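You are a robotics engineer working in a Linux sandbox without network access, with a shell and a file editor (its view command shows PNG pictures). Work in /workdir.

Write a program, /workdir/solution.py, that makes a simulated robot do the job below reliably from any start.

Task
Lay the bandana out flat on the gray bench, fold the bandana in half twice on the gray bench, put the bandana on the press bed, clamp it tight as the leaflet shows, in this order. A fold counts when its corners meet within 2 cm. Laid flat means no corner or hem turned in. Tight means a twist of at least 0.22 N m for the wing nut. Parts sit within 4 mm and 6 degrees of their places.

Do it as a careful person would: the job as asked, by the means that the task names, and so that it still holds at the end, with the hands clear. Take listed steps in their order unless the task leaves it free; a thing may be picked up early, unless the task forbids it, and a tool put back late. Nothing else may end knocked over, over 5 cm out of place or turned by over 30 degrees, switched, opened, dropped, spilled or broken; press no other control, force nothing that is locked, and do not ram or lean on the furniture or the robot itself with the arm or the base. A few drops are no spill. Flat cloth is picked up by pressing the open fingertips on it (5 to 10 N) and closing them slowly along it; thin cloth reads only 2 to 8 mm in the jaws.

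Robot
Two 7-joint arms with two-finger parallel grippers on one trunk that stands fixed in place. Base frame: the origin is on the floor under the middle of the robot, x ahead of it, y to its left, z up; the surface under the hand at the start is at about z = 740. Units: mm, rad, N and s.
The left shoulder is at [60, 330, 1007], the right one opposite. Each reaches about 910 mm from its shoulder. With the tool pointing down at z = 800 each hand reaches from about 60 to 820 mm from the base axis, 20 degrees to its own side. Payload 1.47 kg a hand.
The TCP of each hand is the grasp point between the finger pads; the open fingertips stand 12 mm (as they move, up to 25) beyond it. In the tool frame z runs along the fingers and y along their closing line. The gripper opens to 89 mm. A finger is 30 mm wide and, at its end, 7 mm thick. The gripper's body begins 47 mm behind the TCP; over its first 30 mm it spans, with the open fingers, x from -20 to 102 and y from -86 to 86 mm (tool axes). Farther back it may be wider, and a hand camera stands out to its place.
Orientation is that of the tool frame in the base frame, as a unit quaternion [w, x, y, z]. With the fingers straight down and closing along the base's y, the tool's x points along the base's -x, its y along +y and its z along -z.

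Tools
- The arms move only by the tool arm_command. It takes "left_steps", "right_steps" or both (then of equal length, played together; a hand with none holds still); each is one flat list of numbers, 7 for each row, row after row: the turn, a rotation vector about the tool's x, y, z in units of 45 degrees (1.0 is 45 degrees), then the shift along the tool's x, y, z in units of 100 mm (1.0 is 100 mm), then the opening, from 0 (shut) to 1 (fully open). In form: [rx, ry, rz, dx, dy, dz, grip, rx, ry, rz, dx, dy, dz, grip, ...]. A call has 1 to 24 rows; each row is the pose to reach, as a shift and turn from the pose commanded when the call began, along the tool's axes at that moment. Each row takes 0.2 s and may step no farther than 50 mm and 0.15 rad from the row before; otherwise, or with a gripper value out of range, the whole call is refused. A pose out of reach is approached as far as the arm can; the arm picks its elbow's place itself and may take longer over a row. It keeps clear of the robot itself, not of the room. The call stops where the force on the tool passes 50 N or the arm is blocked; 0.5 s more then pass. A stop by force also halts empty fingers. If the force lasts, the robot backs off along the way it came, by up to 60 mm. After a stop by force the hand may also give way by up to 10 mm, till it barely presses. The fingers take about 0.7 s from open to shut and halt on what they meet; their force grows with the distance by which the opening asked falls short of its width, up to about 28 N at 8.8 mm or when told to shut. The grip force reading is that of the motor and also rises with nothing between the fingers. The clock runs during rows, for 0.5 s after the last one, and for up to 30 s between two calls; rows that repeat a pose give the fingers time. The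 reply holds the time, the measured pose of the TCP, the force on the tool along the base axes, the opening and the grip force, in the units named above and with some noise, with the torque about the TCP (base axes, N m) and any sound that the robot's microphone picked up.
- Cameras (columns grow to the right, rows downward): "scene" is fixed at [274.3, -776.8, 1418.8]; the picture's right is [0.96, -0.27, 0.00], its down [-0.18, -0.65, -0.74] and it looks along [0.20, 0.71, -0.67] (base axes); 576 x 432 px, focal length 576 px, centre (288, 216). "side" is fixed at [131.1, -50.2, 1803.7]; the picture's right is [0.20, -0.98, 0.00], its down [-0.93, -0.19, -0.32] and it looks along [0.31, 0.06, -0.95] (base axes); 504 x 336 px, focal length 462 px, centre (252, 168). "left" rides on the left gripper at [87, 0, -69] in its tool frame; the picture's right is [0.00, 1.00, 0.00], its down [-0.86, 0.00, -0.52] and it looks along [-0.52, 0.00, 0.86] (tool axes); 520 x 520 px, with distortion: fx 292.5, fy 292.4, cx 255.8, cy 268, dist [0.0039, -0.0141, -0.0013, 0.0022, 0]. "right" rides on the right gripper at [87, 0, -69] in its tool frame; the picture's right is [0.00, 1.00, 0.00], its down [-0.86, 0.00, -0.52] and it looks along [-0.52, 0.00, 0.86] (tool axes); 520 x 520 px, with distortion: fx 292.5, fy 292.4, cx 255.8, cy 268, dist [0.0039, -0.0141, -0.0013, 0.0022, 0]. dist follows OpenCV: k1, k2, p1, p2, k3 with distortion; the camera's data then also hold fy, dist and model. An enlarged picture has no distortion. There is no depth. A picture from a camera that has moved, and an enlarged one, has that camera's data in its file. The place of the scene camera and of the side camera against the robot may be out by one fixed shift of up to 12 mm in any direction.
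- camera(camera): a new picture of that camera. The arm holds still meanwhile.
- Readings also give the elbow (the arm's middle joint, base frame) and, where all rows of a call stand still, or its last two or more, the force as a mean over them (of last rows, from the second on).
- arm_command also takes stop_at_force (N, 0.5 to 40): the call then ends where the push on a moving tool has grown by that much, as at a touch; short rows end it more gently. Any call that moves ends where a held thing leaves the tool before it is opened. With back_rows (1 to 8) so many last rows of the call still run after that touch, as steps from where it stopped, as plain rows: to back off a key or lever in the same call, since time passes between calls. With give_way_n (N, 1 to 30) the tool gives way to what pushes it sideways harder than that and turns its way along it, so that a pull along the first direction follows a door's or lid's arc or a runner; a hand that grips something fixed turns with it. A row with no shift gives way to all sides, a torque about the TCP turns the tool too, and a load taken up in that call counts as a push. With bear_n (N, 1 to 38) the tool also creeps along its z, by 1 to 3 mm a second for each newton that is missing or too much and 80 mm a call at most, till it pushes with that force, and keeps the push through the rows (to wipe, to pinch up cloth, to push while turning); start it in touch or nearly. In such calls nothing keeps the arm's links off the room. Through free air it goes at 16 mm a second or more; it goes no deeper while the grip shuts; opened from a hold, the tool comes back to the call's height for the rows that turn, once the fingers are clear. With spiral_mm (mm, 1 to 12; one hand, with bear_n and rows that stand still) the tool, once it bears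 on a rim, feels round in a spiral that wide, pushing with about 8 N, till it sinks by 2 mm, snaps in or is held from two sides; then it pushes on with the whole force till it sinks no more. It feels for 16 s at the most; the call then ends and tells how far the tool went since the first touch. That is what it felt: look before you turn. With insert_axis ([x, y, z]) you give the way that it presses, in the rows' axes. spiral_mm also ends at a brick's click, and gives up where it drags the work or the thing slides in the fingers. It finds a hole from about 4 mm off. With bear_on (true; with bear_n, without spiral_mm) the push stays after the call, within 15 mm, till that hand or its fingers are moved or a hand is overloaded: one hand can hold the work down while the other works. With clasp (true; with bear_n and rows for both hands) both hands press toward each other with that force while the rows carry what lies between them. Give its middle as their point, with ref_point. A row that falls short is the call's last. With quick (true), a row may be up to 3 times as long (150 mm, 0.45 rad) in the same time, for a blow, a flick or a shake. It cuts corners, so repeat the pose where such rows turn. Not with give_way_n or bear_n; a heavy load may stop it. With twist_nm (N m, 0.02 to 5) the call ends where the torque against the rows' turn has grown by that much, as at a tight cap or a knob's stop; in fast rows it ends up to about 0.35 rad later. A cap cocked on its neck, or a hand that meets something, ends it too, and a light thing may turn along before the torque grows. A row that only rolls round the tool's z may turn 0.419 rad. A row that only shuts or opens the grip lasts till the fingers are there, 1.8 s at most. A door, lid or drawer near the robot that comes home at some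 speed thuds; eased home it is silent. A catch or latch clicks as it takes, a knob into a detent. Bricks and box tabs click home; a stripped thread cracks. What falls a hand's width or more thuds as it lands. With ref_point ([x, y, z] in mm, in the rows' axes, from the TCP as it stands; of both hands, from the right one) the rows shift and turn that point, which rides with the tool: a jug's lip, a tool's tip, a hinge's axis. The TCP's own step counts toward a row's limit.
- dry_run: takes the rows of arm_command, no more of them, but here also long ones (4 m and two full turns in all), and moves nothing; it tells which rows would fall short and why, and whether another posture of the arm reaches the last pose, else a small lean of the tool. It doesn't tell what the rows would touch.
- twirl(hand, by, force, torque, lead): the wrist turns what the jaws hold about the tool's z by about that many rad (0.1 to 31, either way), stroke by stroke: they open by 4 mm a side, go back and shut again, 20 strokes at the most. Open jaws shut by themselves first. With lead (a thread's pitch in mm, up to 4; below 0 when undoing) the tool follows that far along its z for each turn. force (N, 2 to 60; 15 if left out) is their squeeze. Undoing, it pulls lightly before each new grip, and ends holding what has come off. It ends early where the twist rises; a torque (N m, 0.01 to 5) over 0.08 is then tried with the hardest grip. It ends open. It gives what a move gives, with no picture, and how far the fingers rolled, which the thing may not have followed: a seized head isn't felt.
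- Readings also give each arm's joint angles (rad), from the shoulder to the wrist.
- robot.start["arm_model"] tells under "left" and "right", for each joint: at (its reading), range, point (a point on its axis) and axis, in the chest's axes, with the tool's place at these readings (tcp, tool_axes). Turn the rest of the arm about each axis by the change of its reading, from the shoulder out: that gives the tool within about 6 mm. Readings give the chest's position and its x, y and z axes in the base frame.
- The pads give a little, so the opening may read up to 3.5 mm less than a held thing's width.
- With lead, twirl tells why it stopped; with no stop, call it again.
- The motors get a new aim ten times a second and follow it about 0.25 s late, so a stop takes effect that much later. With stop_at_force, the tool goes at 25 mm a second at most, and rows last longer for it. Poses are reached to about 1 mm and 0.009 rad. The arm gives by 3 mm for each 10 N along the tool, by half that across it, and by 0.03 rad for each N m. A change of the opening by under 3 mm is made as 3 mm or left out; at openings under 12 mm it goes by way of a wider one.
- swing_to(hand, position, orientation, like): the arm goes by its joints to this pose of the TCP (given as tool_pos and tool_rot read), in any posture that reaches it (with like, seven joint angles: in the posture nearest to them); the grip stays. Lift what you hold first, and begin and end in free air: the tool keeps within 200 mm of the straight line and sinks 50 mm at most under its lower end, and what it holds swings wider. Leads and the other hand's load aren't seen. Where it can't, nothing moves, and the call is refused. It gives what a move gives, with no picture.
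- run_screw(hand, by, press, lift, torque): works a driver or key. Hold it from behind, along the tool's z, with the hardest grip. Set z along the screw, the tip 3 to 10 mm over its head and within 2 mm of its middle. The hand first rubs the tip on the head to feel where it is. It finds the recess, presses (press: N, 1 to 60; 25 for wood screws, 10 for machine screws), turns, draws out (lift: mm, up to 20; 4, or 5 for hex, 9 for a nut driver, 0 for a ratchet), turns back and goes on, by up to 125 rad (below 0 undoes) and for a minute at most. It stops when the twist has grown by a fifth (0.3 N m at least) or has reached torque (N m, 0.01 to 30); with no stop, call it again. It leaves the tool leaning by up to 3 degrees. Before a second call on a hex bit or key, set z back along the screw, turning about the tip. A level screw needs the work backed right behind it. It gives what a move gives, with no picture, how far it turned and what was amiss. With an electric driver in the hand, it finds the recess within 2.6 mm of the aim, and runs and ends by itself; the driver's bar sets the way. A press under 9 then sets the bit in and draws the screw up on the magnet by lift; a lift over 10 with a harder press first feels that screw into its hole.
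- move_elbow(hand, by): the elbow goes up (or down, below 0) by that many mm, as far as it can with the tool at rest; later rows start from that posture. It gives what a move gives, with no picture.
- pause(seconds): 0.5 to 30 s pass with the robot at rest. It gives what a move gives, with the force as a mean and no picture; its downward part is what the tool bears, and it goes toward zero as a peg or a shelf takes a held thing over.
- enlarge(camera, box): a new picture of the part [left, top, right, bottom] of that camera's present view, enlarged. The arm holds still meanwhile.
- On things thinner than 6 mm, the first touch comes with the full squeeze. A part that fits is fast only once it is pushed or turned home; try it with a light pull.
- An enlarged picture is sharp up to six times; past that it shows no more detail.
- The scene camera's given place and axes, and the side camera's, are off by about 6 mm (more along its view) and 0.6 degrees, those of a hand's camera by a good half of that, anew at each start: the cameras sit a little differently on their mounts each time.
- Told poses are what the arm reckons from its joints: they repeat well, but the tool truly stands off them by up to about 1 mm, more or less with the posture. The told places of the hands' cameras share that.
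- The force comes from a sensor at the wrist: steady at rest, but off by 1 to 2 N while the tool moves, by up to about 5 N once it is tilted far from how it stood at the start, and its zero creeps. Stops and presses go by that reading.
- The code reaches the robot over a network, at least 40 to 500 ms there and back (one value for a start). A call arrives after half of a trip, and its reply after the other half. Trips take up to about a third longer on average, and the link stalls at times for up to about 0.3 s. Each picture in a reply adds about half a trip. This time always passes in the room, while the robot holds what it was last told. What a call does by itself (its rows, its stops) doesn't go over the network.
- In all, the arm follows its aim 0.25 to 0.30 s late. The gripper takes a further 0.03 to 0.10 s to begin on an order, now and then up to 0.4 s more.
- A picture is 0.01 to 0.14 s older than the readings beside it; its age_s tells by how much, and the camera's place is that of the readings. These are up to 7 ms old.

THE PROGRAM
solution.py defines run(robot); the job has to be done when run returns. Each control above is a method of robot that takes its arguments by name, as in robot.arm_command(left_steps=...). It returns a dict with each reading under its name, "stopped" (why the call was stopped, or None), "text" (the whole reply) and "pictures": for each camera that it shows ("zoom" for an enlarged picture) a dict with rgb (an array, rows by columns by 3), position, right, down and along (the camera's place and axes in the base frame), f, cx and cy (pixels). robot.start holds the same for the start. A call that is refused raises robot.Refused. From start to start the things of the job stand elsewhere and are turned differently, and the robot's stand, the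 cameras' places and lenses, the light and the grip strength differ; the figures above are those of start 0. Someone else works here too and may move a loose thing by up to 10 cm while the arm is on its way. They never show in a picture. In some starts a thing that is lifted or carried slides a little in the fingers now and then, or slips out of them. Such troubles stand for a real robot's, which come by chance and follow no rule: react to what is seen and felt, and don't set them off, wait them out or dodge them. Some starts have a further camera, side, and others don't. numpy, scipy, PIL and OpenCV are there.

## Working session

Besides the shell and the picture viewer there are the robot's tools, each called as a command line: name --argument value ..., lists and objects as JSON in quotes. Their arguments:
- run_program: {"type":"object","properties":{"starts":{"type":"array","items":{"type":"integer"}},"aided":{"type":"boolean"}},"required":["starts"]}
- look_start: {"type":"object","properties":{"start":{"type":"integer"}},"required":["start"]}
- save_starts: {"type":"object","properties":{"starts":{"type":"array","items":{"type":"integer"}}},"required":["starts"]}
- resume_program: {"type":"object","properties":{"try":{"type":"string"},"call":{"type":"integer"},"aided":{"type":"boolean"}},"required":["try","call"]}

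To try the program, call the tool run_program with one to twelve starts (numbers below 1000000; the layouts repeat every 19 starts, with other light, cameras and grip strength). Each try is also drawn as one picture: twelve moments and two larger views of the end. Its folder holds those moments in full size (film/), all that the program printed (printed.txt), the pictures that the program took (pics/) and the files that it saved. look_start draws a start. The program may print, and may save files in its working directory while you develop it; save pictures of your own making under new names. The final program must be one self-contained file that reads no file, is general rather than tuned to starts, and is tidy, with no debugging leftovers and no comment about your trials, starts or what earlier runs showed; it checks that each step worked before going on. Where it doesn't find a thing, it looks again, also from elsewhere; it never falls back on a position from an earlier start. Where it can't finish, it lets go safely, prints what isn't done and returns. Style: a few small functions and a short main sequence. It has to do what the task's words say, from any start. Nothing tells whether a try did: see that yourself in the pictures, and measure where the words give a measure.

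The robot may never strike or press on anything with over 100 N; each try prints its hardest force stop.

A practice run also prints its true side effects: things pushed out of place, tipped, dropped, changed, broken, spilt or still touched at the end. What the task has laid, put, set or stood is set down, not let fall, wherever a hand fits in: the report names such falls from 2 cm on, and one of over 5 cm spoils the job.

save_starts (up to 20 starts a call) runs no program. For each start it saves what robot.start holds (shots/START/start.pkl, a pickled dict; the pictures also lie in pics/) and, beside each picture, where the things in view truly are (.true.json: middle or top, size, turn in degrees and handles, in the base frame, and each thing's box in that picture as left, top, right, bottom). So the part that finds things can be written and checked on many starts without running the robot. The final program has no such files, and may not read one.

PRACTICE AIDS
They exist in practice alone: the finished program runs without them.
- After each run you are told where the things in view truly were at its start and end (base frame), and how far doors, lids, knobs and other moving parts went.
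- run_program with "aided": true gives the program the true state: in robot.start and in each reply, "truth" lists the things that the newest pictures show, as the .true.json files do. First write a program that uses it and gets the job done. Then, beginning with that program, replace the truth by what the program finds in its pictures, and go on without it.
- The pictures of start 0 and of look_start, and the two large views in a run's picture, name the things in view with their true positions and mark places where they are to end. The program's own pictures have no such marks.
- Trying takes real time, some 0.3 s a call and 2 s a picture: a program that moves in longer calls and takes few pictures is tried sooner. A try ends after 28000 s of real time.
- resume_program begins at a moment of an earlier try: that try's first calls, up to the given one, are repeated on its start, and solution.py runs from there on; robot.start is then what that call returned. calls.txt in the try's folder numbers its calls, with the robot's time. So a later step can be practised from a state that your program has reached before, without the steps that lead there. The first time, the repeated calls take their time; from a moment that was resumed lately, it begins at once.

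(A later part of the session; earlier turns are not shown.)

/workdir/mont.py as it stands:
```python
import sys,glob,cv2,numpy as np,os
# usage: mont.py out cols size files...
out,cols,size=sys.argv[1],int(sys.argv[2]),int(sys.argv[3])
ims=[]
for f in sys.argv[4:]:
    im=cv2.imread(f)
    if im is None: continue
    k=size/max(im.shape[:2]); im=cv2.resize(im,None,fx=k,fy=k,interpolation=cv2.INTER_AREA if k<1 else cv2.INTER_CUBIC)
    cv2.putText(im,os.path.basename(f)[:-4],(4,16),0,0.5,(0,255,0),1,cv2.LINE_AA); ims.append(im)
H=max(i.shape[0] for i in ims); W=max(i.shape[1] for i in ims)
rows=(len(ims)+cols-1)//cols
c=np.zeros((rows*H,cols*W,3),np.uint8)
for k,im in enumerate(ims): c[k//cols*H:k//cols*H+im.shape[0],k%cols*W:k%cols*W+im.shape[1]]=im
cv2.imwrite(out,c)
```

run_program --starts '[19,20,21,22,23,24,25,26,27,28,30,31]' --aided true

```text
start 19: the program ran to its end; ended at 598 s after 228 calls; force stops 0; side effects: press resist is still touched; picture: runs/035_start19/film.png
truly, at the start (base frame, mm): bandana middle [508.0, 29.0, 767.0], its own corners [[420.0, 99.0, 741.0], [506.0, 31.0, 741.0], [565.0, -64.0, 741.0], [513.0, 75.0, 779.0]], 17% lying open; gray bench top [618.0, -10.0, 740.0], turned -90.0 degrees; press bed top [433.0, -335.0, 756.0], turned -90.0 degrees; diamond resist plate middle [438.0, 283.0, 770.0], turned -85.0 degrees; pressure puck middle [319.0, 211.0, 757.0], turned -85.0 degrees; clamp bar middle [425.0, 417.0, 762.0], turned -85.0 degrees; stop collar middle [347.0, 345.0, 757.0], turned -85.0 degrees; steel washer middle [528.0, 230.0, 757.0], turned -85.0 degrees; stop collar middle [516.0, 360.0, 757.0], turned -85.0 degrees; steel washer middle [587.0, 236.0, 757.0], turned -85.0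 degrees; wing nut middle [244.0, 289.0, 748.0], turned 0.0 degrees; wing nut middle [663.0, 260.0, 748.0], turned 60.0 degrees; press parts board middle [434.0, 317.0, 750.0], turned -85.0 degrees; shibori press middle [433.0, -335.0, 782.0], turned -90.0 degrees; press leaflet middle [770.0, -76.0, 873.0], turned -75.0 degrees
truly, at the end (base frame, mm): bandana middle [396.0, -346.0, 760.0], its own corners [[347.0, -246.0, 760.0], [341.0, -250.0, 758.0], [335.0, -252.0, 758.0], [348.0, -249.0, 762.0]], 26% lying open; gray bench top [618.0, -10.0, 740.0], turned -90.0 degrees; press bed top [433.0, -335.0, 756.0], turned -90.0 degrees; diamond resist plate middle [438.0, 283.0, 770.0], turned -85.0 degrees; pressure puck middle [319.0, 211.0, 757.0], turned -85.0 degrees; clamp bar middle [425.0, 417.0, 762.0], turned -85.0 degrees; stop collar middle [347.0, 345.0, 757.0], turned -85.0 degrees; steel washer middle [528.0, 230.0, 757.0], turned -85.0 degrees; stop collar middle [516.0, 360.0, 757.0], turned -85.0 degrees; steel washer middle [587.0, 236.0, 757.0], turned -85.0 degrees; wing nut middle [244.0, 289.0, 748.0], turned 0.0 degrees; wing nut middle [663.0, 260.0, 748.0], turned 60.0 degrees; press parts board middle [434.0, 317.0, 750.0], turned -85.0 degrees; shibori press middle [433.0, -335.0, 782.0], turned -90.0 degrees
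exception, see log

start 20: the program ran to its end; ended at 850 s after 378 calls; force stops 0; side effects: press nut0 is still touched; picture: runs/035_start20/film.png
truly, at the start (base frame, mm): bandana middle [399.0, 95.0, 760.0], its own corners [[308.0, 144.0, 742.0], [394.0, 98.0, 741.0], [501.0, 36.0, 741.0], [353.0, 109.0, 770.0]], 18% lying open; gray bench top [618.0, 90.0, 740.0], turned -90.0 degrees; press bed top [433.0, -235.0, 756.0], turned -90.0 degrees; diamond resist plate middle [433.0, 380.0, 770.0], turned -90.0 degrees; pressure puck middle [308.0, 320.0, 757.0], turned -90.0 degrees; clamp bar middle [433.0, 515.0, 762.0], turned -90.0 degrees; stop collar middle [348.0, 450.0, 757.0], turned -90.0 degrees; steel washer middle [518.0, 320.0, 757.0], turned -90.0 degrees; stop collar middle [518.0, 450.0, 757.0], turned -90.0 degrees; steel washer middle [578.0, 320.0, 757.0], turned -90.0 degrees; wing nut middle [255.0, 394.0, 756.0], turned 98.0 degrees; wing nut middle [672.0, 339.0, 748.0], turned 33.0 degrees; press leaflet middle [747.0, 52.0, 873.0], turned -89.0 degrees; shibori press middle [433.0, -235.0, 782.0], turned -90.0 degrees; press parts board middle [433.0, 415.0, 750.0], turned -90.0 degrees
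truly, at the end (base frame, mm): bandana middle [422.0, -249.0, 760.0], its own corners [[385.0, -144.0, 760.0], [378.0, -153.0, 760.0], [362.0, -145.0, 759.0], [380.0, -153.0, 759.0]], 27% lying open; gray bench top [618.0, 90.0, 740.0], turned -90.0 degrees; press bed top [433.0, -235.0, 756.0], turned -90.0 degrees; diamond resist plate middle [434.0, -234.0, 777.0], turned -90.0 degrees; pressure puck middle [434.0, -234.0, 784.0], turned -90.0 degrees; clamp bar middle [434.0, -234.0, 801.0], turned -90.0 degrees; stop collar middle [574.0, -234.0, 760.0], turned -91.0 degrees; steel washer middle [293.0, -236.0, 810.0], turned -156.0 degrees; stop collar middle [294.0, -235.0, 760.0], turned -90.0 degrees; steel washer middle [573.0, -235.0, 810.0], turned -137.0 degrees; wing nut middle [408.0, 41.0, 753.0], turned -91.0 degrees; wing nut middle [672.0, 339.0, 748.0], turned 33.0 degrees; shibori press middle [433.0, -235.0, 782.0], turned -90.0 degrees; press leaflet middle [747.0, 52.0, 873.0], turned -89.0 degrees; press parts board middle [433.0, 415.0, 750.0], turned -90.0 degrees
exception, see log

start 21: the program ran to its end; ended at 843 s after 374 calls; force stops 0; side effects: none; picture: runs/035_start21/film.png
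truly, at the start (base frame, mm): bandana middle [485.0, 126.0, 765.0], its own corners [[379.0, 160.0, 747.0], [464.0, 137.0, 741.0], [597.0, 83.0, 741.0], [445.0, 159.0, 781.0]], 17% lying open; gray bench top [668.0, 140.0, 740.0], turned -90.0 degrees; press bed top [483.0, -185.0, 756.0], turned -90.0 degrees; diamond resist plate middle [481.0, 426.0, 770.0], turned -92.0 degrees; pressure puck middle [353.0, 371.0, 757.0], turned -92.0 degrees; clamp bar middle [486.0, 560.0, 762.0], turned -92.0 degrees; stop collar middle [399.0, 499.0, 757.0], turned -92.0 degrees; steel washer middle [563.0, 362.0, 757.0], turned -92.0 degrees; stop collar middle [568.0, 492.0, 757.0], turned -92.0 degrees; steel washer middle [623.0, 360.0, 757.0], turned -92.0 degrees; wing nut middle [291.0, 386.0, 748.0], turned 6.0 degrees; wing nut middle [678.0, 574.0, 748.0], turned 21.0 degrees; shibori press middle [483.0, -185.0, 782.0], turned -90.0 degrees; press leaflet middle [794.0, 74.0, 873.0], turned -82.0 degrees
truly, at the end (base frame, mm): bandana middle [469.0, -195.0, 760.0], its own corners [[426.0, -92.0, 760.0], [427.0, -96.0, 762.0], [419.0, -94.0, 758.0], [431.0, -91.0, 759.0]], 26% lying open; gray bench top [668.0, 140.0, 740.0], turned -90.0 degrees; press bed top [483.0, -185.0, 756.0], turned -90.0 degrees; diamond resist plate middle [484.0, -185.0, 777.0], turned -90.0 degrees; pressure puck middle [484.0, -185.0, 784.0], turned -74.0 degrees; clamp bar middle [483.0, -185.0, 801.0], turned -90.0 degrees; stop collar middle [343.0, -185.0, 760.0], turned -92.0 degrees; steel washer middle [343.0, -185.0, 810.0], turned -160.0 degrees; stop collar middle [623.0, -185.0, 760.0], turned -93.0 degrees; steel washer middle [623.0, -185.0, 810.0], turned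 -142.0 degrees; wing nut middle [291.0, 386.0, 748.0], turned 6.0 degrees; wing nut middle [678.0, 574.0, 748.0], turned 21.0 degrees; press parts board middle [482.0, 461.0, 750.0], turned -92.0 degrees; shibori press middle [483.0, -185.0, 782.0], turned -90.0 degrees
exception, see log

start 22: the program ran to its end; ended at 920 s after 387 calls; force stops 0; side effects: press nut0 is still touched; picture: runs/035_start22/film.png
truly, at the start (base frame, mm): bandana middle [487.0, 83.0, 767.0], its own corners [[382.0, 121.0, 741.0], [480.0, 81.0, 741.0], [556.0, 15.0, 741.0], [483.0, 125.0, 792.0]], 16% lying open; gray bench top [668.0, 40.0, 740.0], turned -90.0 degrees; press bed top [483.0, -285.0, 756.0], turned -90.0 degrees; diamond resist plate middle [483.0, 330.0, 770.0], turned -90.0 degrees; pressure puck middle [358.0, 270.0, 757.0], turned -90.0 degrees; clamp bar middle [514.0, 496.0, 757.0], turned 103.0 degrees; stop collar middle [398.0, 400.0, 757.0], turned -90.0 degrees; steel washer middle [568.0, 270.0, 757.0], turned -90.0 degrees; stop collar middle [568.0, 400.0, 757.0], turned -90.0 degrees; steel washer middle [628.0, 270.0, 757.0], turned -90.0 degrees; wing nut middle [308.0, 307.0, 756.0], turned 86.0 degrees; wing nut middle [764.0, 292.0, 748.0], turned 41.0 degrees; shibori press middle [483.0, -285.0, 782.0], turned -90.0 degrees; press parts board middle [483.0, 365.0, 750.0], turned -90.0 degrees; press leaflet middle [792.0, -1.0, 873.0], turned -82.0 degrees
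truly, at the end (base frame, mm): bandana middle [477.0, -296.0, 759.0], its own corners [[438.0, -194.0, 762.0], [438.0, -192.0, 759.0], [433.0, -194.0, 759.0], [427.0, -197.0, 758.0]], 26% lying open; gray bench top [668.0, 40.0, 740.0], turned -90.0 degrees; press bed top [483.0, -285.0, 756.0], turned -90.0 degrees; diamond resist plate middle [484.0, -284.0, 777.0], turned -90.0 degrees; pressure puck middle [484.0, -284.0, 784.0], turned -90.0 degrees; clamp bar middle [483.0, -284.0, 801.0], turned 90.0 degrees; stop collar middle [624.0, -284.0, 760.0], turned -90.0 degrees; steel washer middle [344.0, -285.0, 810.0], turned -144.0 degrees; stop collar middle [344.0, -284.0, 760.0], turned -90.0 degrees; steel washer middle [624.0, -285.0, 810.0], turned -128.0 degrees; wing nut middle [453.0, -23.0, 759.0], turned 23.0 degrees; wing nut middle [764.0, 292.0, 748.0], turned 41.0 degrees; shibori press middle [483.0, -285.0, 782.0], turned -90.0 degrees; press leaflet middle [792.0, -1.0, 873.0], turned -82.0 degrees; press parts board middle [483.0, 365.0, 750.0], turned -90.0 degrees
exception, see log

start 23: the program ran to its end; ended at 857 s after 328 calls; force stops 0; side effects: none; picture: runs/035_start23/film.png
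truly, at the start (base frame, mm): bandana middle [431.0, 85.0, 762.0], its own corners [[334.0, 126.0, 747.0], [402.0, 83.0, 741.0], [537.0, 70.0, 741.0], [411.0, 100.0, 799.0]], 18% lying open; gray bench top [618.0, 90.0, 740.0], turned -90.0 degrees; press bed top [433.0, -235.0, 756.0], turned -90.0 degrees; diamond resist plate middle [416.0, 398.0, 770.0], turned -89.0 degrees; pressure puck middle [293.0, 335.0, 757.0], turned -89.0 degrees; clamp bar middle [359.0, 525.0, 762.0], turned 91.0 degrees; stop collar middle [329.0, 466.0, 757.0], turned -89.0 degrees; steel washer middle [503.0, 340.0, 757.0], turned -89.0 degrees; stop collar middle [499.0, 470.0, 757.0], turned -89.0 degrees; steel washer middle [563.0, 342.0, 757.0], turned -89.0 degrees; wing nut middle [266.0, 464.0, 758.0], turned -89.0 degrees; wing nut middle [647.0, 272.0, 748.0], turned 115.0 degrees; press parts board middle [415.0, 433.0, 750.0], turned -89.0 degrees; shibori press middle [433.0, -235.0, 782.0], turned -90.0 degrees; press leaflet middle [782.0, -29.0, 873.0], turned -96.0 degrees
truly, at the end (base frame, mm): bandana middle [406.0, -251.0, 760.0], its own corners [[351.0, -152.0, 758.0], [354.0, -151.0, 758.0], [352.0, -158.0, 761.0], [343.0, -160.0, 758.0]], 26% lying open; gray bench top [618.0, 90.0, 740.0], turned -90.0 degrees; press bed top [433.0, -235.0, 756.0], turned -90.0 degrees; diamond resist plate middle [434.0, -234.0, 777.0], turned -90.0 degrees; pressure puck middle [434.0, -234.0, 784.0], turned -88.0 degrees; clamp bar middle [434.0, -234.0, 801.0], turned 90.0 degrees; stop collar middle [574.0, -235.0, 760.0], turned -89.0 degrees; steel washer middle [503.0, 340.0, 757.0], turned -89.0 degrees; stop collar middle [293.0, -235.0, 760.0], turned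 -89.0 degrees; steel washer middle [563.0, 342.0, 757.0], turned -89.0 degrees; wing nut middle [266.0, 464.0, 758.0], turned -89.0 degrees; wing nut middle [647.0, 272.0, 748.0], turned 115.0 degrees; press parts board middle [415.0, 433.0, 750.0], turned -89.0 degrees; shibori press middle [433.0, -235.0, 782.0], turned -90.0 degrees
exception, see log

start 24: the program ran to its end; ended at 871 s after 347 calls; force stops 0; side effects: none; picture: runs/035_start24/film.png
truly, at the start (base frame, mm): bandana middle [513.0, 151.0, 763.0], its own corners [[399.0, 208.0, 751.0], [509.0, 167.0, 741.0], [604.0, 75.0, 741.0], [489.0, 162.0, 788.0]], 19% lying open; gray bench top [618.0, 140.0, 740.0], turned -90.0 degrees; press bed top [433.0, -185.0, 756.0], turned -90.0 degrees; diamond resist plate middle [439.0, 441.0, 770.0], turned -88.0 degrees; pressure puck middle [316.0, 376.0, 757.0], turned -88.0 degrees; clamp bar middle [434.0, 576.0, 762.0], turned -88.0 degrees; stop collar middle [351.0, 508.0, 757.0], turned -88.0 degrees; steel washer middle [526.0, 384.0, 757.0], turned -88.0 degrees; stop collar middle [521.0, 514.0, 757.0], turned -88.0 degrees; steel washer middle [586.0, 386.0, 757.0], turned -88.0 degrees; wing nut middle [245.0, 367.0, 748.0], turned 103.0 degrees; wing nut middle [635.0, 418.0, 750.0], turned -99.0 degrees; press parts board middle [438.0, 476.0, 750.0], turned -88.0 degrees; shibori press middle [433.0, -185.0, 782.0], turned -90.0 degrees; press leaflet middle [768.0, 194.0, 873.0], turned -86.0 degrees
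truly, at the end (base frame, mm): bandana middle [417.0, -194.0, 760.0], its own corners [[355.0, -96.0, 758.0], [380.0, -95.0, 758.0], [414.0, -104.0, 759.0], [382.0, -94.0, 758.0]], 26% lying open; gray bench top [618.0, 140.0, 740.0], turned -90.0 degrees; press bed top [433.0, -185.0, 756.0], turned -90.0 degrees; diamond resist plate middle [434.0, -184.0, 777.0], turned -90.0 degrees; pressure puck middle [434.0, -184.0, 784.0], turned -89.0 degrees; clamp bar middle [433.0, -184.0, 801.0], turned -90.0 degrees; stop collar middle [574.0, -184.0, 760.0], turned -101.0 degrees; steel washer middle [526.0, 384.0, 757.0], turned -88.0 degrees; stop collar middle [294.0, -185.0, 760.0], turned -74.0 degrees; steel washer middle [293.0, -184.0, 810.0], turned -159.0 degrees; wing nut middle [245.0, 367.0, 748.0], turned 103.0 degrees; wing nut middle [635.0, 418.0, 750.0], turned -99.0 degrees; shibori press middle [433.0, -185.0, 782.0], turned -90.0 degrees
exception, see log

start 25: the program ran to its end; ended at 764 s after 323 calls; force stops 0; side effects: press bar is still touched; picture: runs/035_start25/film.png
truly, at the start (base frame, mm): bandana middle [450.0, 114.0, 761.0], its own corners [[373.0, 186.0, 741.0], [436.0, 114.0, 741.0], [547.0, 51.0, 741.0], [422.0, 130.0, 776.0]], 18% lying open; gray bench top [618.0, 90.0, 740.0], turned -90.0 degrees; press bed top [433.0, -235.0, 756.0], turned -90.0 degrees; diamond resist plate middle [417.0, 398.0, 770.0], turned -93.0 degrees; pressure puck middle [290.0, 344.0, 757.0], turned -93.0 degrees; clamp bar middle [424.0, 533.0, 762.0], turned -93.0 degrees; stop collar middle [336.0, 472.0, 757.0], turned -93.0 degrees; steel washer middle [499.0, 334.0, 757.0], turned -93.0 degrees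; stop collar middle [505.0, 464.0, 757.0], turned -93.0 degrees; steel washer middle [559.0, 332.0, 757.0], turned -93.0 degrees; wing nut middle [241.0, 370.0, 756.0], turned 150.0 degrees; wing nut middle [649.0, 342.0, 748.0], turned -70.0 degrees; press parts board middle [419.0, 433.0, 750.0], turned -93.0 degrees; shibori press middle [433.0, -235.0, 782.0], turned -90.0 degrees; press leaflet middle [767.0, 12.0, 873.0], turned -104.0 degrees
truly, at the end (base frame, mm): bandana middle [423.0, -245.0, 760.0], its own corners [[389.0, -144.0, 767.0], [368.0, -147.0, 758.0], [371.0, -143.0, 758.0], [388.0, -141.0, 760.0]], 27% lying open; gray bench top [618.0, 90.0, 740.0], turned -90.0 degrees; press bed top [433.0, -235.0, 756.0], turned -90.0 degrees; diamond resist plate middle [434.0, -235.0, 777.0], turned -90.0 degrees; pressure puck middle [434.0, -235.0, 784.0], turned -93.0 degrees; clamp bar middle [434.0, -235.0, 801.0], turned -90.0 degrees; stop collar middle [573.0, -234.0, 760.0], turned -93.0 degrees; steel washer middle [499.0, 334.0, 757.0], turned -93.0 degrees; stop collar middle [293.0, -234.0, 760.0], turned -93.0 degrees; steel washer middle [559.0, 332.0, 757.0], turned -93.0 degrees; wing nut middle [239.0, 371.0, 756.0], turned 150.0 degrees; wing nut middle [649.0, 342.0, 748.0], turned -70.0 degrees; shibori press middle [433.0, -235.0, 782.0], turned -90.0 degrees; press parts board middle [419.0, 433.0, 750.0], turned -93.0 degrees; press leaflet middle [767.0, 12.0, 873.0], turned -104.0 degrees
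exception, see log

start 26: the program ran to its end; ended at 757 s after 338 calls; force stops 0; side effects: none; picture: runs/035_start26/film.png
truly, at the start (base frame, mm): bandana middle [476.0, 138.0, 766.0], its own corners [[366.0, 164.0, 741.0], [460.0, 122.0, 740.0], [554.0, 82.0, 741.0], [463.0, 181.0, 790.0]], 16% lying open; gray bench top [668.0, 90.0, 740.0], turned -90.0 degrees; press bed top [483.0, -235.0, 756.0], turned -90.0 degrees; diamond resist plate middle [501.0, 411.0, 770.0], turned -87.0 degrees; pressure puck middle [379.0, 344.0, 757.0], turned -87.0 degrees; clamp bar middle [494.0, 545.0, 762.0], turned -87.0 degrees; stop collar middle [412.0, 476.0, 757.0], turned -87.0 degrees; steel washer middle [589.0, 355.0, 757.0], turned -87.0 degrees; stop collar middle [582.0, 485.0, 757.0], turned -87.0 degrees; steel washer middle [649.0, 359.0, 757.0], turned -87.0 degrees; wing nut middle [349.0, 472.0, 758.0], turned -87.0 degrees; wing nut middle [746.0, 480.0, 748.0], turned -149.0 degrees; press parts board middle [499.0, 445.0, 750.0], turned -87.0 degrees; shibori press middle [483.0, -235.0, 782.0], turned -90.0 degrees; press leaflet middle [790.0, 42.0, 873.0], turned -95.0 degrees
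truly, at the end (base frame, mm): bandana middle [458.0, -248.0, 759.0], its own corners [[402.0, -149.0, 762.0], [399.0, -155.0, 758.0], [400.0, -154.0, 762.0], [407.0, -149.0, 762.0]], 26% lying open; gray bench top [668.0, 90.0, 740.0], turned -90.0 degrees; press bed top [483.0, -235.0, 756.0], turned -90.0 degrees; diamond resist plate middle [484.0, -235.0, 777.0], turned -90.0 degrees; pressure puck middle [484.0, -235.0, 784.0], turned -86.0 degrees; clamp bar middle [483.0, -235.0, 801.0], turned -90.0 degrees; stop collar middle [344.0, -235.0, 760.0], turned -86.0 degrees; steel washer middle [589.0, 355.0, 757.0], turned -87.0 degrees; stop collar middle [624.0, -235.0, 760.0], turned -87.0 degrees; steel washer middle [649.0, 359.0, 757.0], turned -87.0 degrees; wing nut middle [349.0, 472.0, 758.0], turned -87.0 degrees; wing nut middle [746.0, 480.0, 748.0], turned -149.0 degrees; press parts board middle [499.0, 445.0, 750.0], turned -87.0 degrees; shibori press middle [483.0, -235.0, 782.0], turned -90.0 degrees; press leaflet middle [790.0, 42.0, 873.0], turned -95.0 degrees
exception, see log

start 27: the program ran to its end; ended at 758 s after 310 calls; force stops 0; side effects: none; picture: runs/035_start27/film.png
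truly, at the start (base frame, mm): bandana middle [566.0, 159.0, 764.0], its own corners [[466.0, 214.0, 743.0], [559.0, 161.0, 741.0], [671.0, 100.0, 741.0], [546.0, 163.0, 796.0]], 18% lying open; gray bench top [718.0, 190.0, 740.0], turned -90.0 degrees; press bed top [533.0, -135.0, 756.0], turned -90.0 degrees; diamond resist plate middle [528.0, 490.0, 770.0], turned -91.0 degrees; pressure puck middle [354.0, 392.0, 754.0], turned 96.0 degrees; clamp bar middle [531.0, 625.0, 762.0], turned -91.0 degrees; stop collar middle [444.0, 562.0, 757.0], turned -91.0 degrees; steel washer middle [612.0, 429.0, 757.0], turned -91.0 degrees; stop collar middle [614.0, 559.0, 757.0], turned -91.0 degrees; steel washer middle [672.0, 427.0, 757.0], turned -91.0 degrees; wing nut middle [348.0, 533.0, 756.0], turned -107.0 degrees; wing nut middle [763.0, 524.0, 748.0], turned -79.0 degrees; press parts board middle [529.0, 525.0, 750.0], turned -91.0 degrees; shibori press middle [533.0, -135.0, 782.0], turned -90.0 degrees
truly, at the end (base frame, mm): bandana middle [504.0, -152.0, 760.0], its own corners [[438.0, -59.0, 758.0], [446.0, -64.0, 767.0], [448.0, -60.0, 768.0], [446.0, -56.0, 759.0]], 26% lying open; gray bench top [718.0, 190.0, 740.0], turned -90.0 degrees; press bed top [533.0, -135.0, 756.0], turned -90.0 degrees; diamond resist plate middle [534.0, -135.0, 777.0], turned -90.0 degrees; pressure puck middle [533.0, -135.0, 784.0], turned 105.0 degrees; clamp bar middle [470.0, 123.0, 748.0], turned -90.0 degrees; stop collar middle [674.0, -134.0, 760.0], turned -91.0 degrees; steel washer middle [612.0, 429.0, 757.0], turned -91.0 degrees; stop collar middle [393.0, -135.0, 760.0], turned -91.0 degrees; steel washer middle [672.0, 427.0, 757.0],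 turned -91.0 degrees; wing nut middle [349.0, 535.0, 756.0], turned -107.0 degrees; wing nut middle [763.0, 524.0, 748.0], turned -79.0 degrees; shibori press middle [533.0, -135.0, 782.0], turned -90.0 degrees; press parts board middle [529.0, 525.0, 750.0], turned -91.0 degrees; press leaflet middle [891.0, 82.0, 873.0], turned -106.0 degrees
exception, see log

start 28: the program ran to its end; ended at 892 s after 381 calls; force stops 0; side effects: none; picture: runs/035_start28/film.png
truly, at the start (base frame, mm): bandana middle [384.0, 149.0, 761.0], its own corners [[270.0, 156.0, 751.0], [372.0, 153.0, 741.0], [500.0, 115.0, 741.0], [340.0, 163.0, 778.0]], 18% lying open; gray bench top [618.0, 140.0, 740.0], turned -90.0 degrees; press bed top [433.0, -185.0, 756.0], turned -90.0 degrees; diamond resist plate middle [412.0, 426.0, 770.0], turned -87.0 degrees; pressure puck middle [291.0, 359.0, 757.0], turned -87.0 degrees; clamp bar middle [390.0, 595.0, 756.0], turned 87.0 degrees; stop collar middle [324.0, 491.0, 757.0], turned -87.0 degrees; steel washer middle [500.0, 371.0, 757.0], turned -87.0 degrees; stop collar middle [493.0, 501.0, 757.0], turned -87.0 degrees; steel washer middle [560.0, 374.0, 757.0], turned -87.0 degrees; wing nut middle [242.0, 457.0, 756.0], turned 141.0 degrees; wing nut middle [643.0, 405.0, 748.0], turned -73.0 degrees; shibori press middle [433.0, -185.0, 782.0], turned -90.0 degrees; press parts board middle [410.0, 461.0, 750.0], turned -87.0 degrees; press leaflet middle [762.0, 137.0, 873.0], turned -92.0 degrees
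truly, at the end (base frame, mm): bandana middle [416.0, -193.0, 760.0], its own corners [[361.0, -100.0, 758.0], [379.0, -91.0, 761.0], [381.0, -86.0, 758.0], [377.0, -95.0, 758.0]], 26% lying open; gray bench top [618.0, 140.0, 740.0], turned -90.0 degrees; press bed top [433.0, -185.0, 756.0], turned -90.0 degrees; diamond resist plate middle [434.0, -185.0, 777.0], turned -90.0 degrees; pressure puck middle [434.0, -185.0, 784.0], turned -88.0 degrees; clamp bar middle [434.0, -185.0, 801.0], turned 90.0 degrees; stop collar middle [573.0, -184.0, 760.0], turned -86.0 degrees; steel washer middle [293.0, -185.0, 810.0], turned -159.0 degrees; stop collar middle [293.0, -184.0, 760.0], turned -86.0 degrees; steel washer middle [574.0, -185.0, 810.0], turned -137.0 degrees; wing nut middle [412.0, 48.0, 747.0], turned 76.0 degrees; wing nut middle [643.0, 405.0, 748.0], turned -73.0 degrees; press parts board middle [410.0, 461.0, 750.0], turned -87.0 degrees; shibori press middle [433.0, -185.0, 782.0], turned -90.0 degrees; press leaflet middle [762.0, 137.0, 873.0], turned -92.0 degrees
exception, see log

start 30: the program ran to its end; ended at 563 s after 191 calls; force stops 0; side effects: bandana is still touched; picture: runs/035_start30/film.png
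truly, at the start (base frame, mm): bandana middle [550.0, 53.0, 761.0], its own corners [[465.0, 128.0, 747.0], [525.0, 82.0, 741.0], [629.0, -33.0, 741.0], [534.0, 80.0, 779.0]], 18% lying open; gray bench top [718.0, 40.0, 740.0], turned -90.0 degrees; press bed top [533.0, -285.0, 756.0], turned -90.0 degrees; diamond resist plate middle [517.0, 334.0, 770.0], turned -87.0 degrees; pressure puck middle [395.0, 268.0, 757.0], turned -87.0 degrees; clamp bar middle [511.0, 469.0, 762.0], turned -87.0 degrees; stop collar middle [429.0, 400.0, 757.0], turned -87.0 degrees; steel washer middle [605.0, 278.0, 757.0], turned -87.0 degrees; stop collar middle [599.0, 408.0, 757.0], turned -87.0 degrees; steel washer middle [665.0, 280.0, 757.0], turned -87.0 degrees; wing nut middle [366.0, 397.0, 758.0], turned -87.0 degrees; wing nut middle [810.0, 399.0, 748.0], turned -92.0 degrees; press parts board middle [516.0, 369.0, 750.0], turned -87.0 degrees; shibori press middle [533.0, -285.0, 782.0], turned -90.0 degrees
truly, at the end (base frame, mm): bandana middle [509.0, 23.0, 743.0], its own corners [[381.0, 195.0, 740.0], [382.0, -125.0, 744.0], [666.0, -148.0, 743.0], [664.0, 179.0, 744.0]], 83% lying open; gray bench top [718.0, 40.0, 740.0], turned -90.0 degrees; press bed top [533.0, -287.0, 756.0], turned -89.0 degrees; diamond resist plate middle [517.0, 334.0, 770.0], turned -87.0 degrees; pressure puck middle [395.0, 268.0, 757.0], turned -87.0 degrees; clamp bar middle [511.0, 469.0, 762.0], turned -87.0 degrees; stop collar middle [429.0, 400.0, 757.0], turned -87.0 degrees; steel washer middle [605.0, 278.0, 757.0], turned -87.0 degrees; stop collar middle [599.0, 408.0, 757.0], turned -87.0 degrees; steel washer middle [665.0, 280.0, 757.0], turned -87.0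 degrees; wing nut middle [366.0, 397.0, 758.0], turned -87.0 degrees; wing nut middle [810.0, 399.0, 748.0], turned -92.0 degrees; shibori press middle [533.0, -287.0, 782.0], turned -89.0 degrees; press parts board middle [516.0, 369.0, 750.0], turned -87.0 degrees
exception, see log

start 31: the program ran to its end; ended at 522 s after 202 calls; force stops 0; side effects: bandana is still touched; picture: runs/035_start31/film.png
truly, at the start (base frame, mm): bandana middle [568.0, 127.0, 766.0], its own corners [[481.0, 194.0, 751.0], [558.0, 133.0, 741.0], [645.0, 76.0, 741.0], [562.0, 153.0, 799.0]], 14% lying open; gray bench top [718.0, 140.0, 740.0], turned -90.0 degrees; press bed top [533.0, -185.0, 756.0], turned -90.0 degrees; diamond resist plate middle [559.0, 468.0, 770.0], turned 89.0 degrees; pressure puck middle [537.0, 345.0, 755.0], turned -99.0 degrees; clamp bar middle [530.0, 580.0, 762.0], turned -96.0 degrees; stop collar middle [438.0, 525.0, 757.0], turned -96.0 degrees; steel washer middle [592.0, 377.0, 757.0], turned -96.0 degrees; stop collar middle [607.0, 506.0, 757.0], turned -96.0 degrees; steel washer middle [652.0, 370.0, 757.0], turned -96.0 degrees; wing nut middle [356.0, 488.0, 756.0], turned 75.0 degrees; wing nut middle [828.0, 383.0, 748.0], turned 114.0 degrees; press parts board middle [519.0, 481.0, 750.0], turned -96.0 degrees; shibori press middle [533.0, -185.0, 782.0], turned -90.0 degrees; press leaflet middle [865.0, 26.0, 873.0], turned -92.0 degrees
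truly, at the end (base frame, mm): bandana middle [440.0, 131.0, 757.0], its own corners [[518.0, -23.0, 741.0], [453.0, 243.0, 741.0], [475.0, 238.0, 745.0], [480.0, -3.0, 742.0]], 36% lying open; gray bench top [718.0, 140.0, 740.0], turned -90.0 degrees; press bed top [533.0, -185.0, 756.0], turned -90.0 degrees; diamond resist plate middle [559.0, 468.0, 770.0], turned 89.0 degrees; pressure puck middle [537.0, 345.0, 755.0], turned -99.0 degrees; clamp bar middle [530.0, 580.0, 762.0], turned -96.0 degrees; stop collar middle [438.0, 525.0, 757.0], turned -96.0 degrees; steel washer middle [592.0, 377.0, 757.0], turned -96.0 degrees; stop collar middle [607.0, 506.0, 757.0], turned -96.0 degrees; steel washer middle [652.0, 370.0, 757.0], turned -96.0 degrees; wing nut middle [356.0, 490.0, 756.0], turned 75.0 degrees; wing nut middle [828.0, 383.0, 748.0], turned 114.0 degrees; shibori press middle [533.0, -185.0, 782.0], turned -90.0 degrees; press parts board middle [519.0, 481.0, 750.0], turned -96.0 degrees
exception, see log
```

```bash
cd /workdir; ls; ls runs | tail -15; cat e.py; cat mk.sh sum.sh show.sh
```

```text
__pycache__
c_cloth_old.py
e.py
e_asm1.py
e_asm2.py
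e_fold2.py
e_full.py
fake.py
kin.py
ld.py
lib0.py
m1.py
m10.py
m11.py
m12.py
m13.py
m2.py
m3.py
m4.py
m5.py
m6.py
m7.py
m8.py
m9.py
mk.sh
mont.py
off1.py
pics
runs
shots
show.sh
solution.py
src
start0
sum.sh
t1.py
t2.py
tr.py
v
034_start6
034_start8
034_start9
035_start19
035_start20
035_start21
035_start22
035_start23
035_start24
035_start25
035_start26
035_start27
035_start28
035_start30
035_start31
CAP = 2300; VAR = {}
def job(robot):
    n = which(robot); arms = Arms(robot); shop = set_up(arms)
    VAR.update(tilt=(20, 0)[n % 3 == 1]); log('VAR', n, VAR)
    persist(fold_bandana, Yard(arms, shop.goal(None)))
    build_press(shop)
cd /workdir; cat src/*.py ${1:-e.py} > solution.py; python3 -m py_compile solution.py && date
#!/bin/bash
# sum.sh regex [nth-last]: one line per start
cd /workdir; n=$(ls runs | cut -d_ -f1 | sort -u | tail -${2:-1} | head -1)
for d in $(ls -dv runs/${n}_*); do echo "${d#runs/}: $(grep -E "$1" $d/log.txt | cut -c1-${W:-60} | tr '\n' ';')"; done
#!/bin/bash
# show.sh cols size pattern [nth-last batch]
cd /workdir; n=$(ls runs | cut -d_ -f1 | sort -u | tail -${4:-1} | head -1)
python3 mont.py v/a.png $1 $2 $(for d in $(ls -dv runs/${n}_*); do ls -v $d/$3.png; done)
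```

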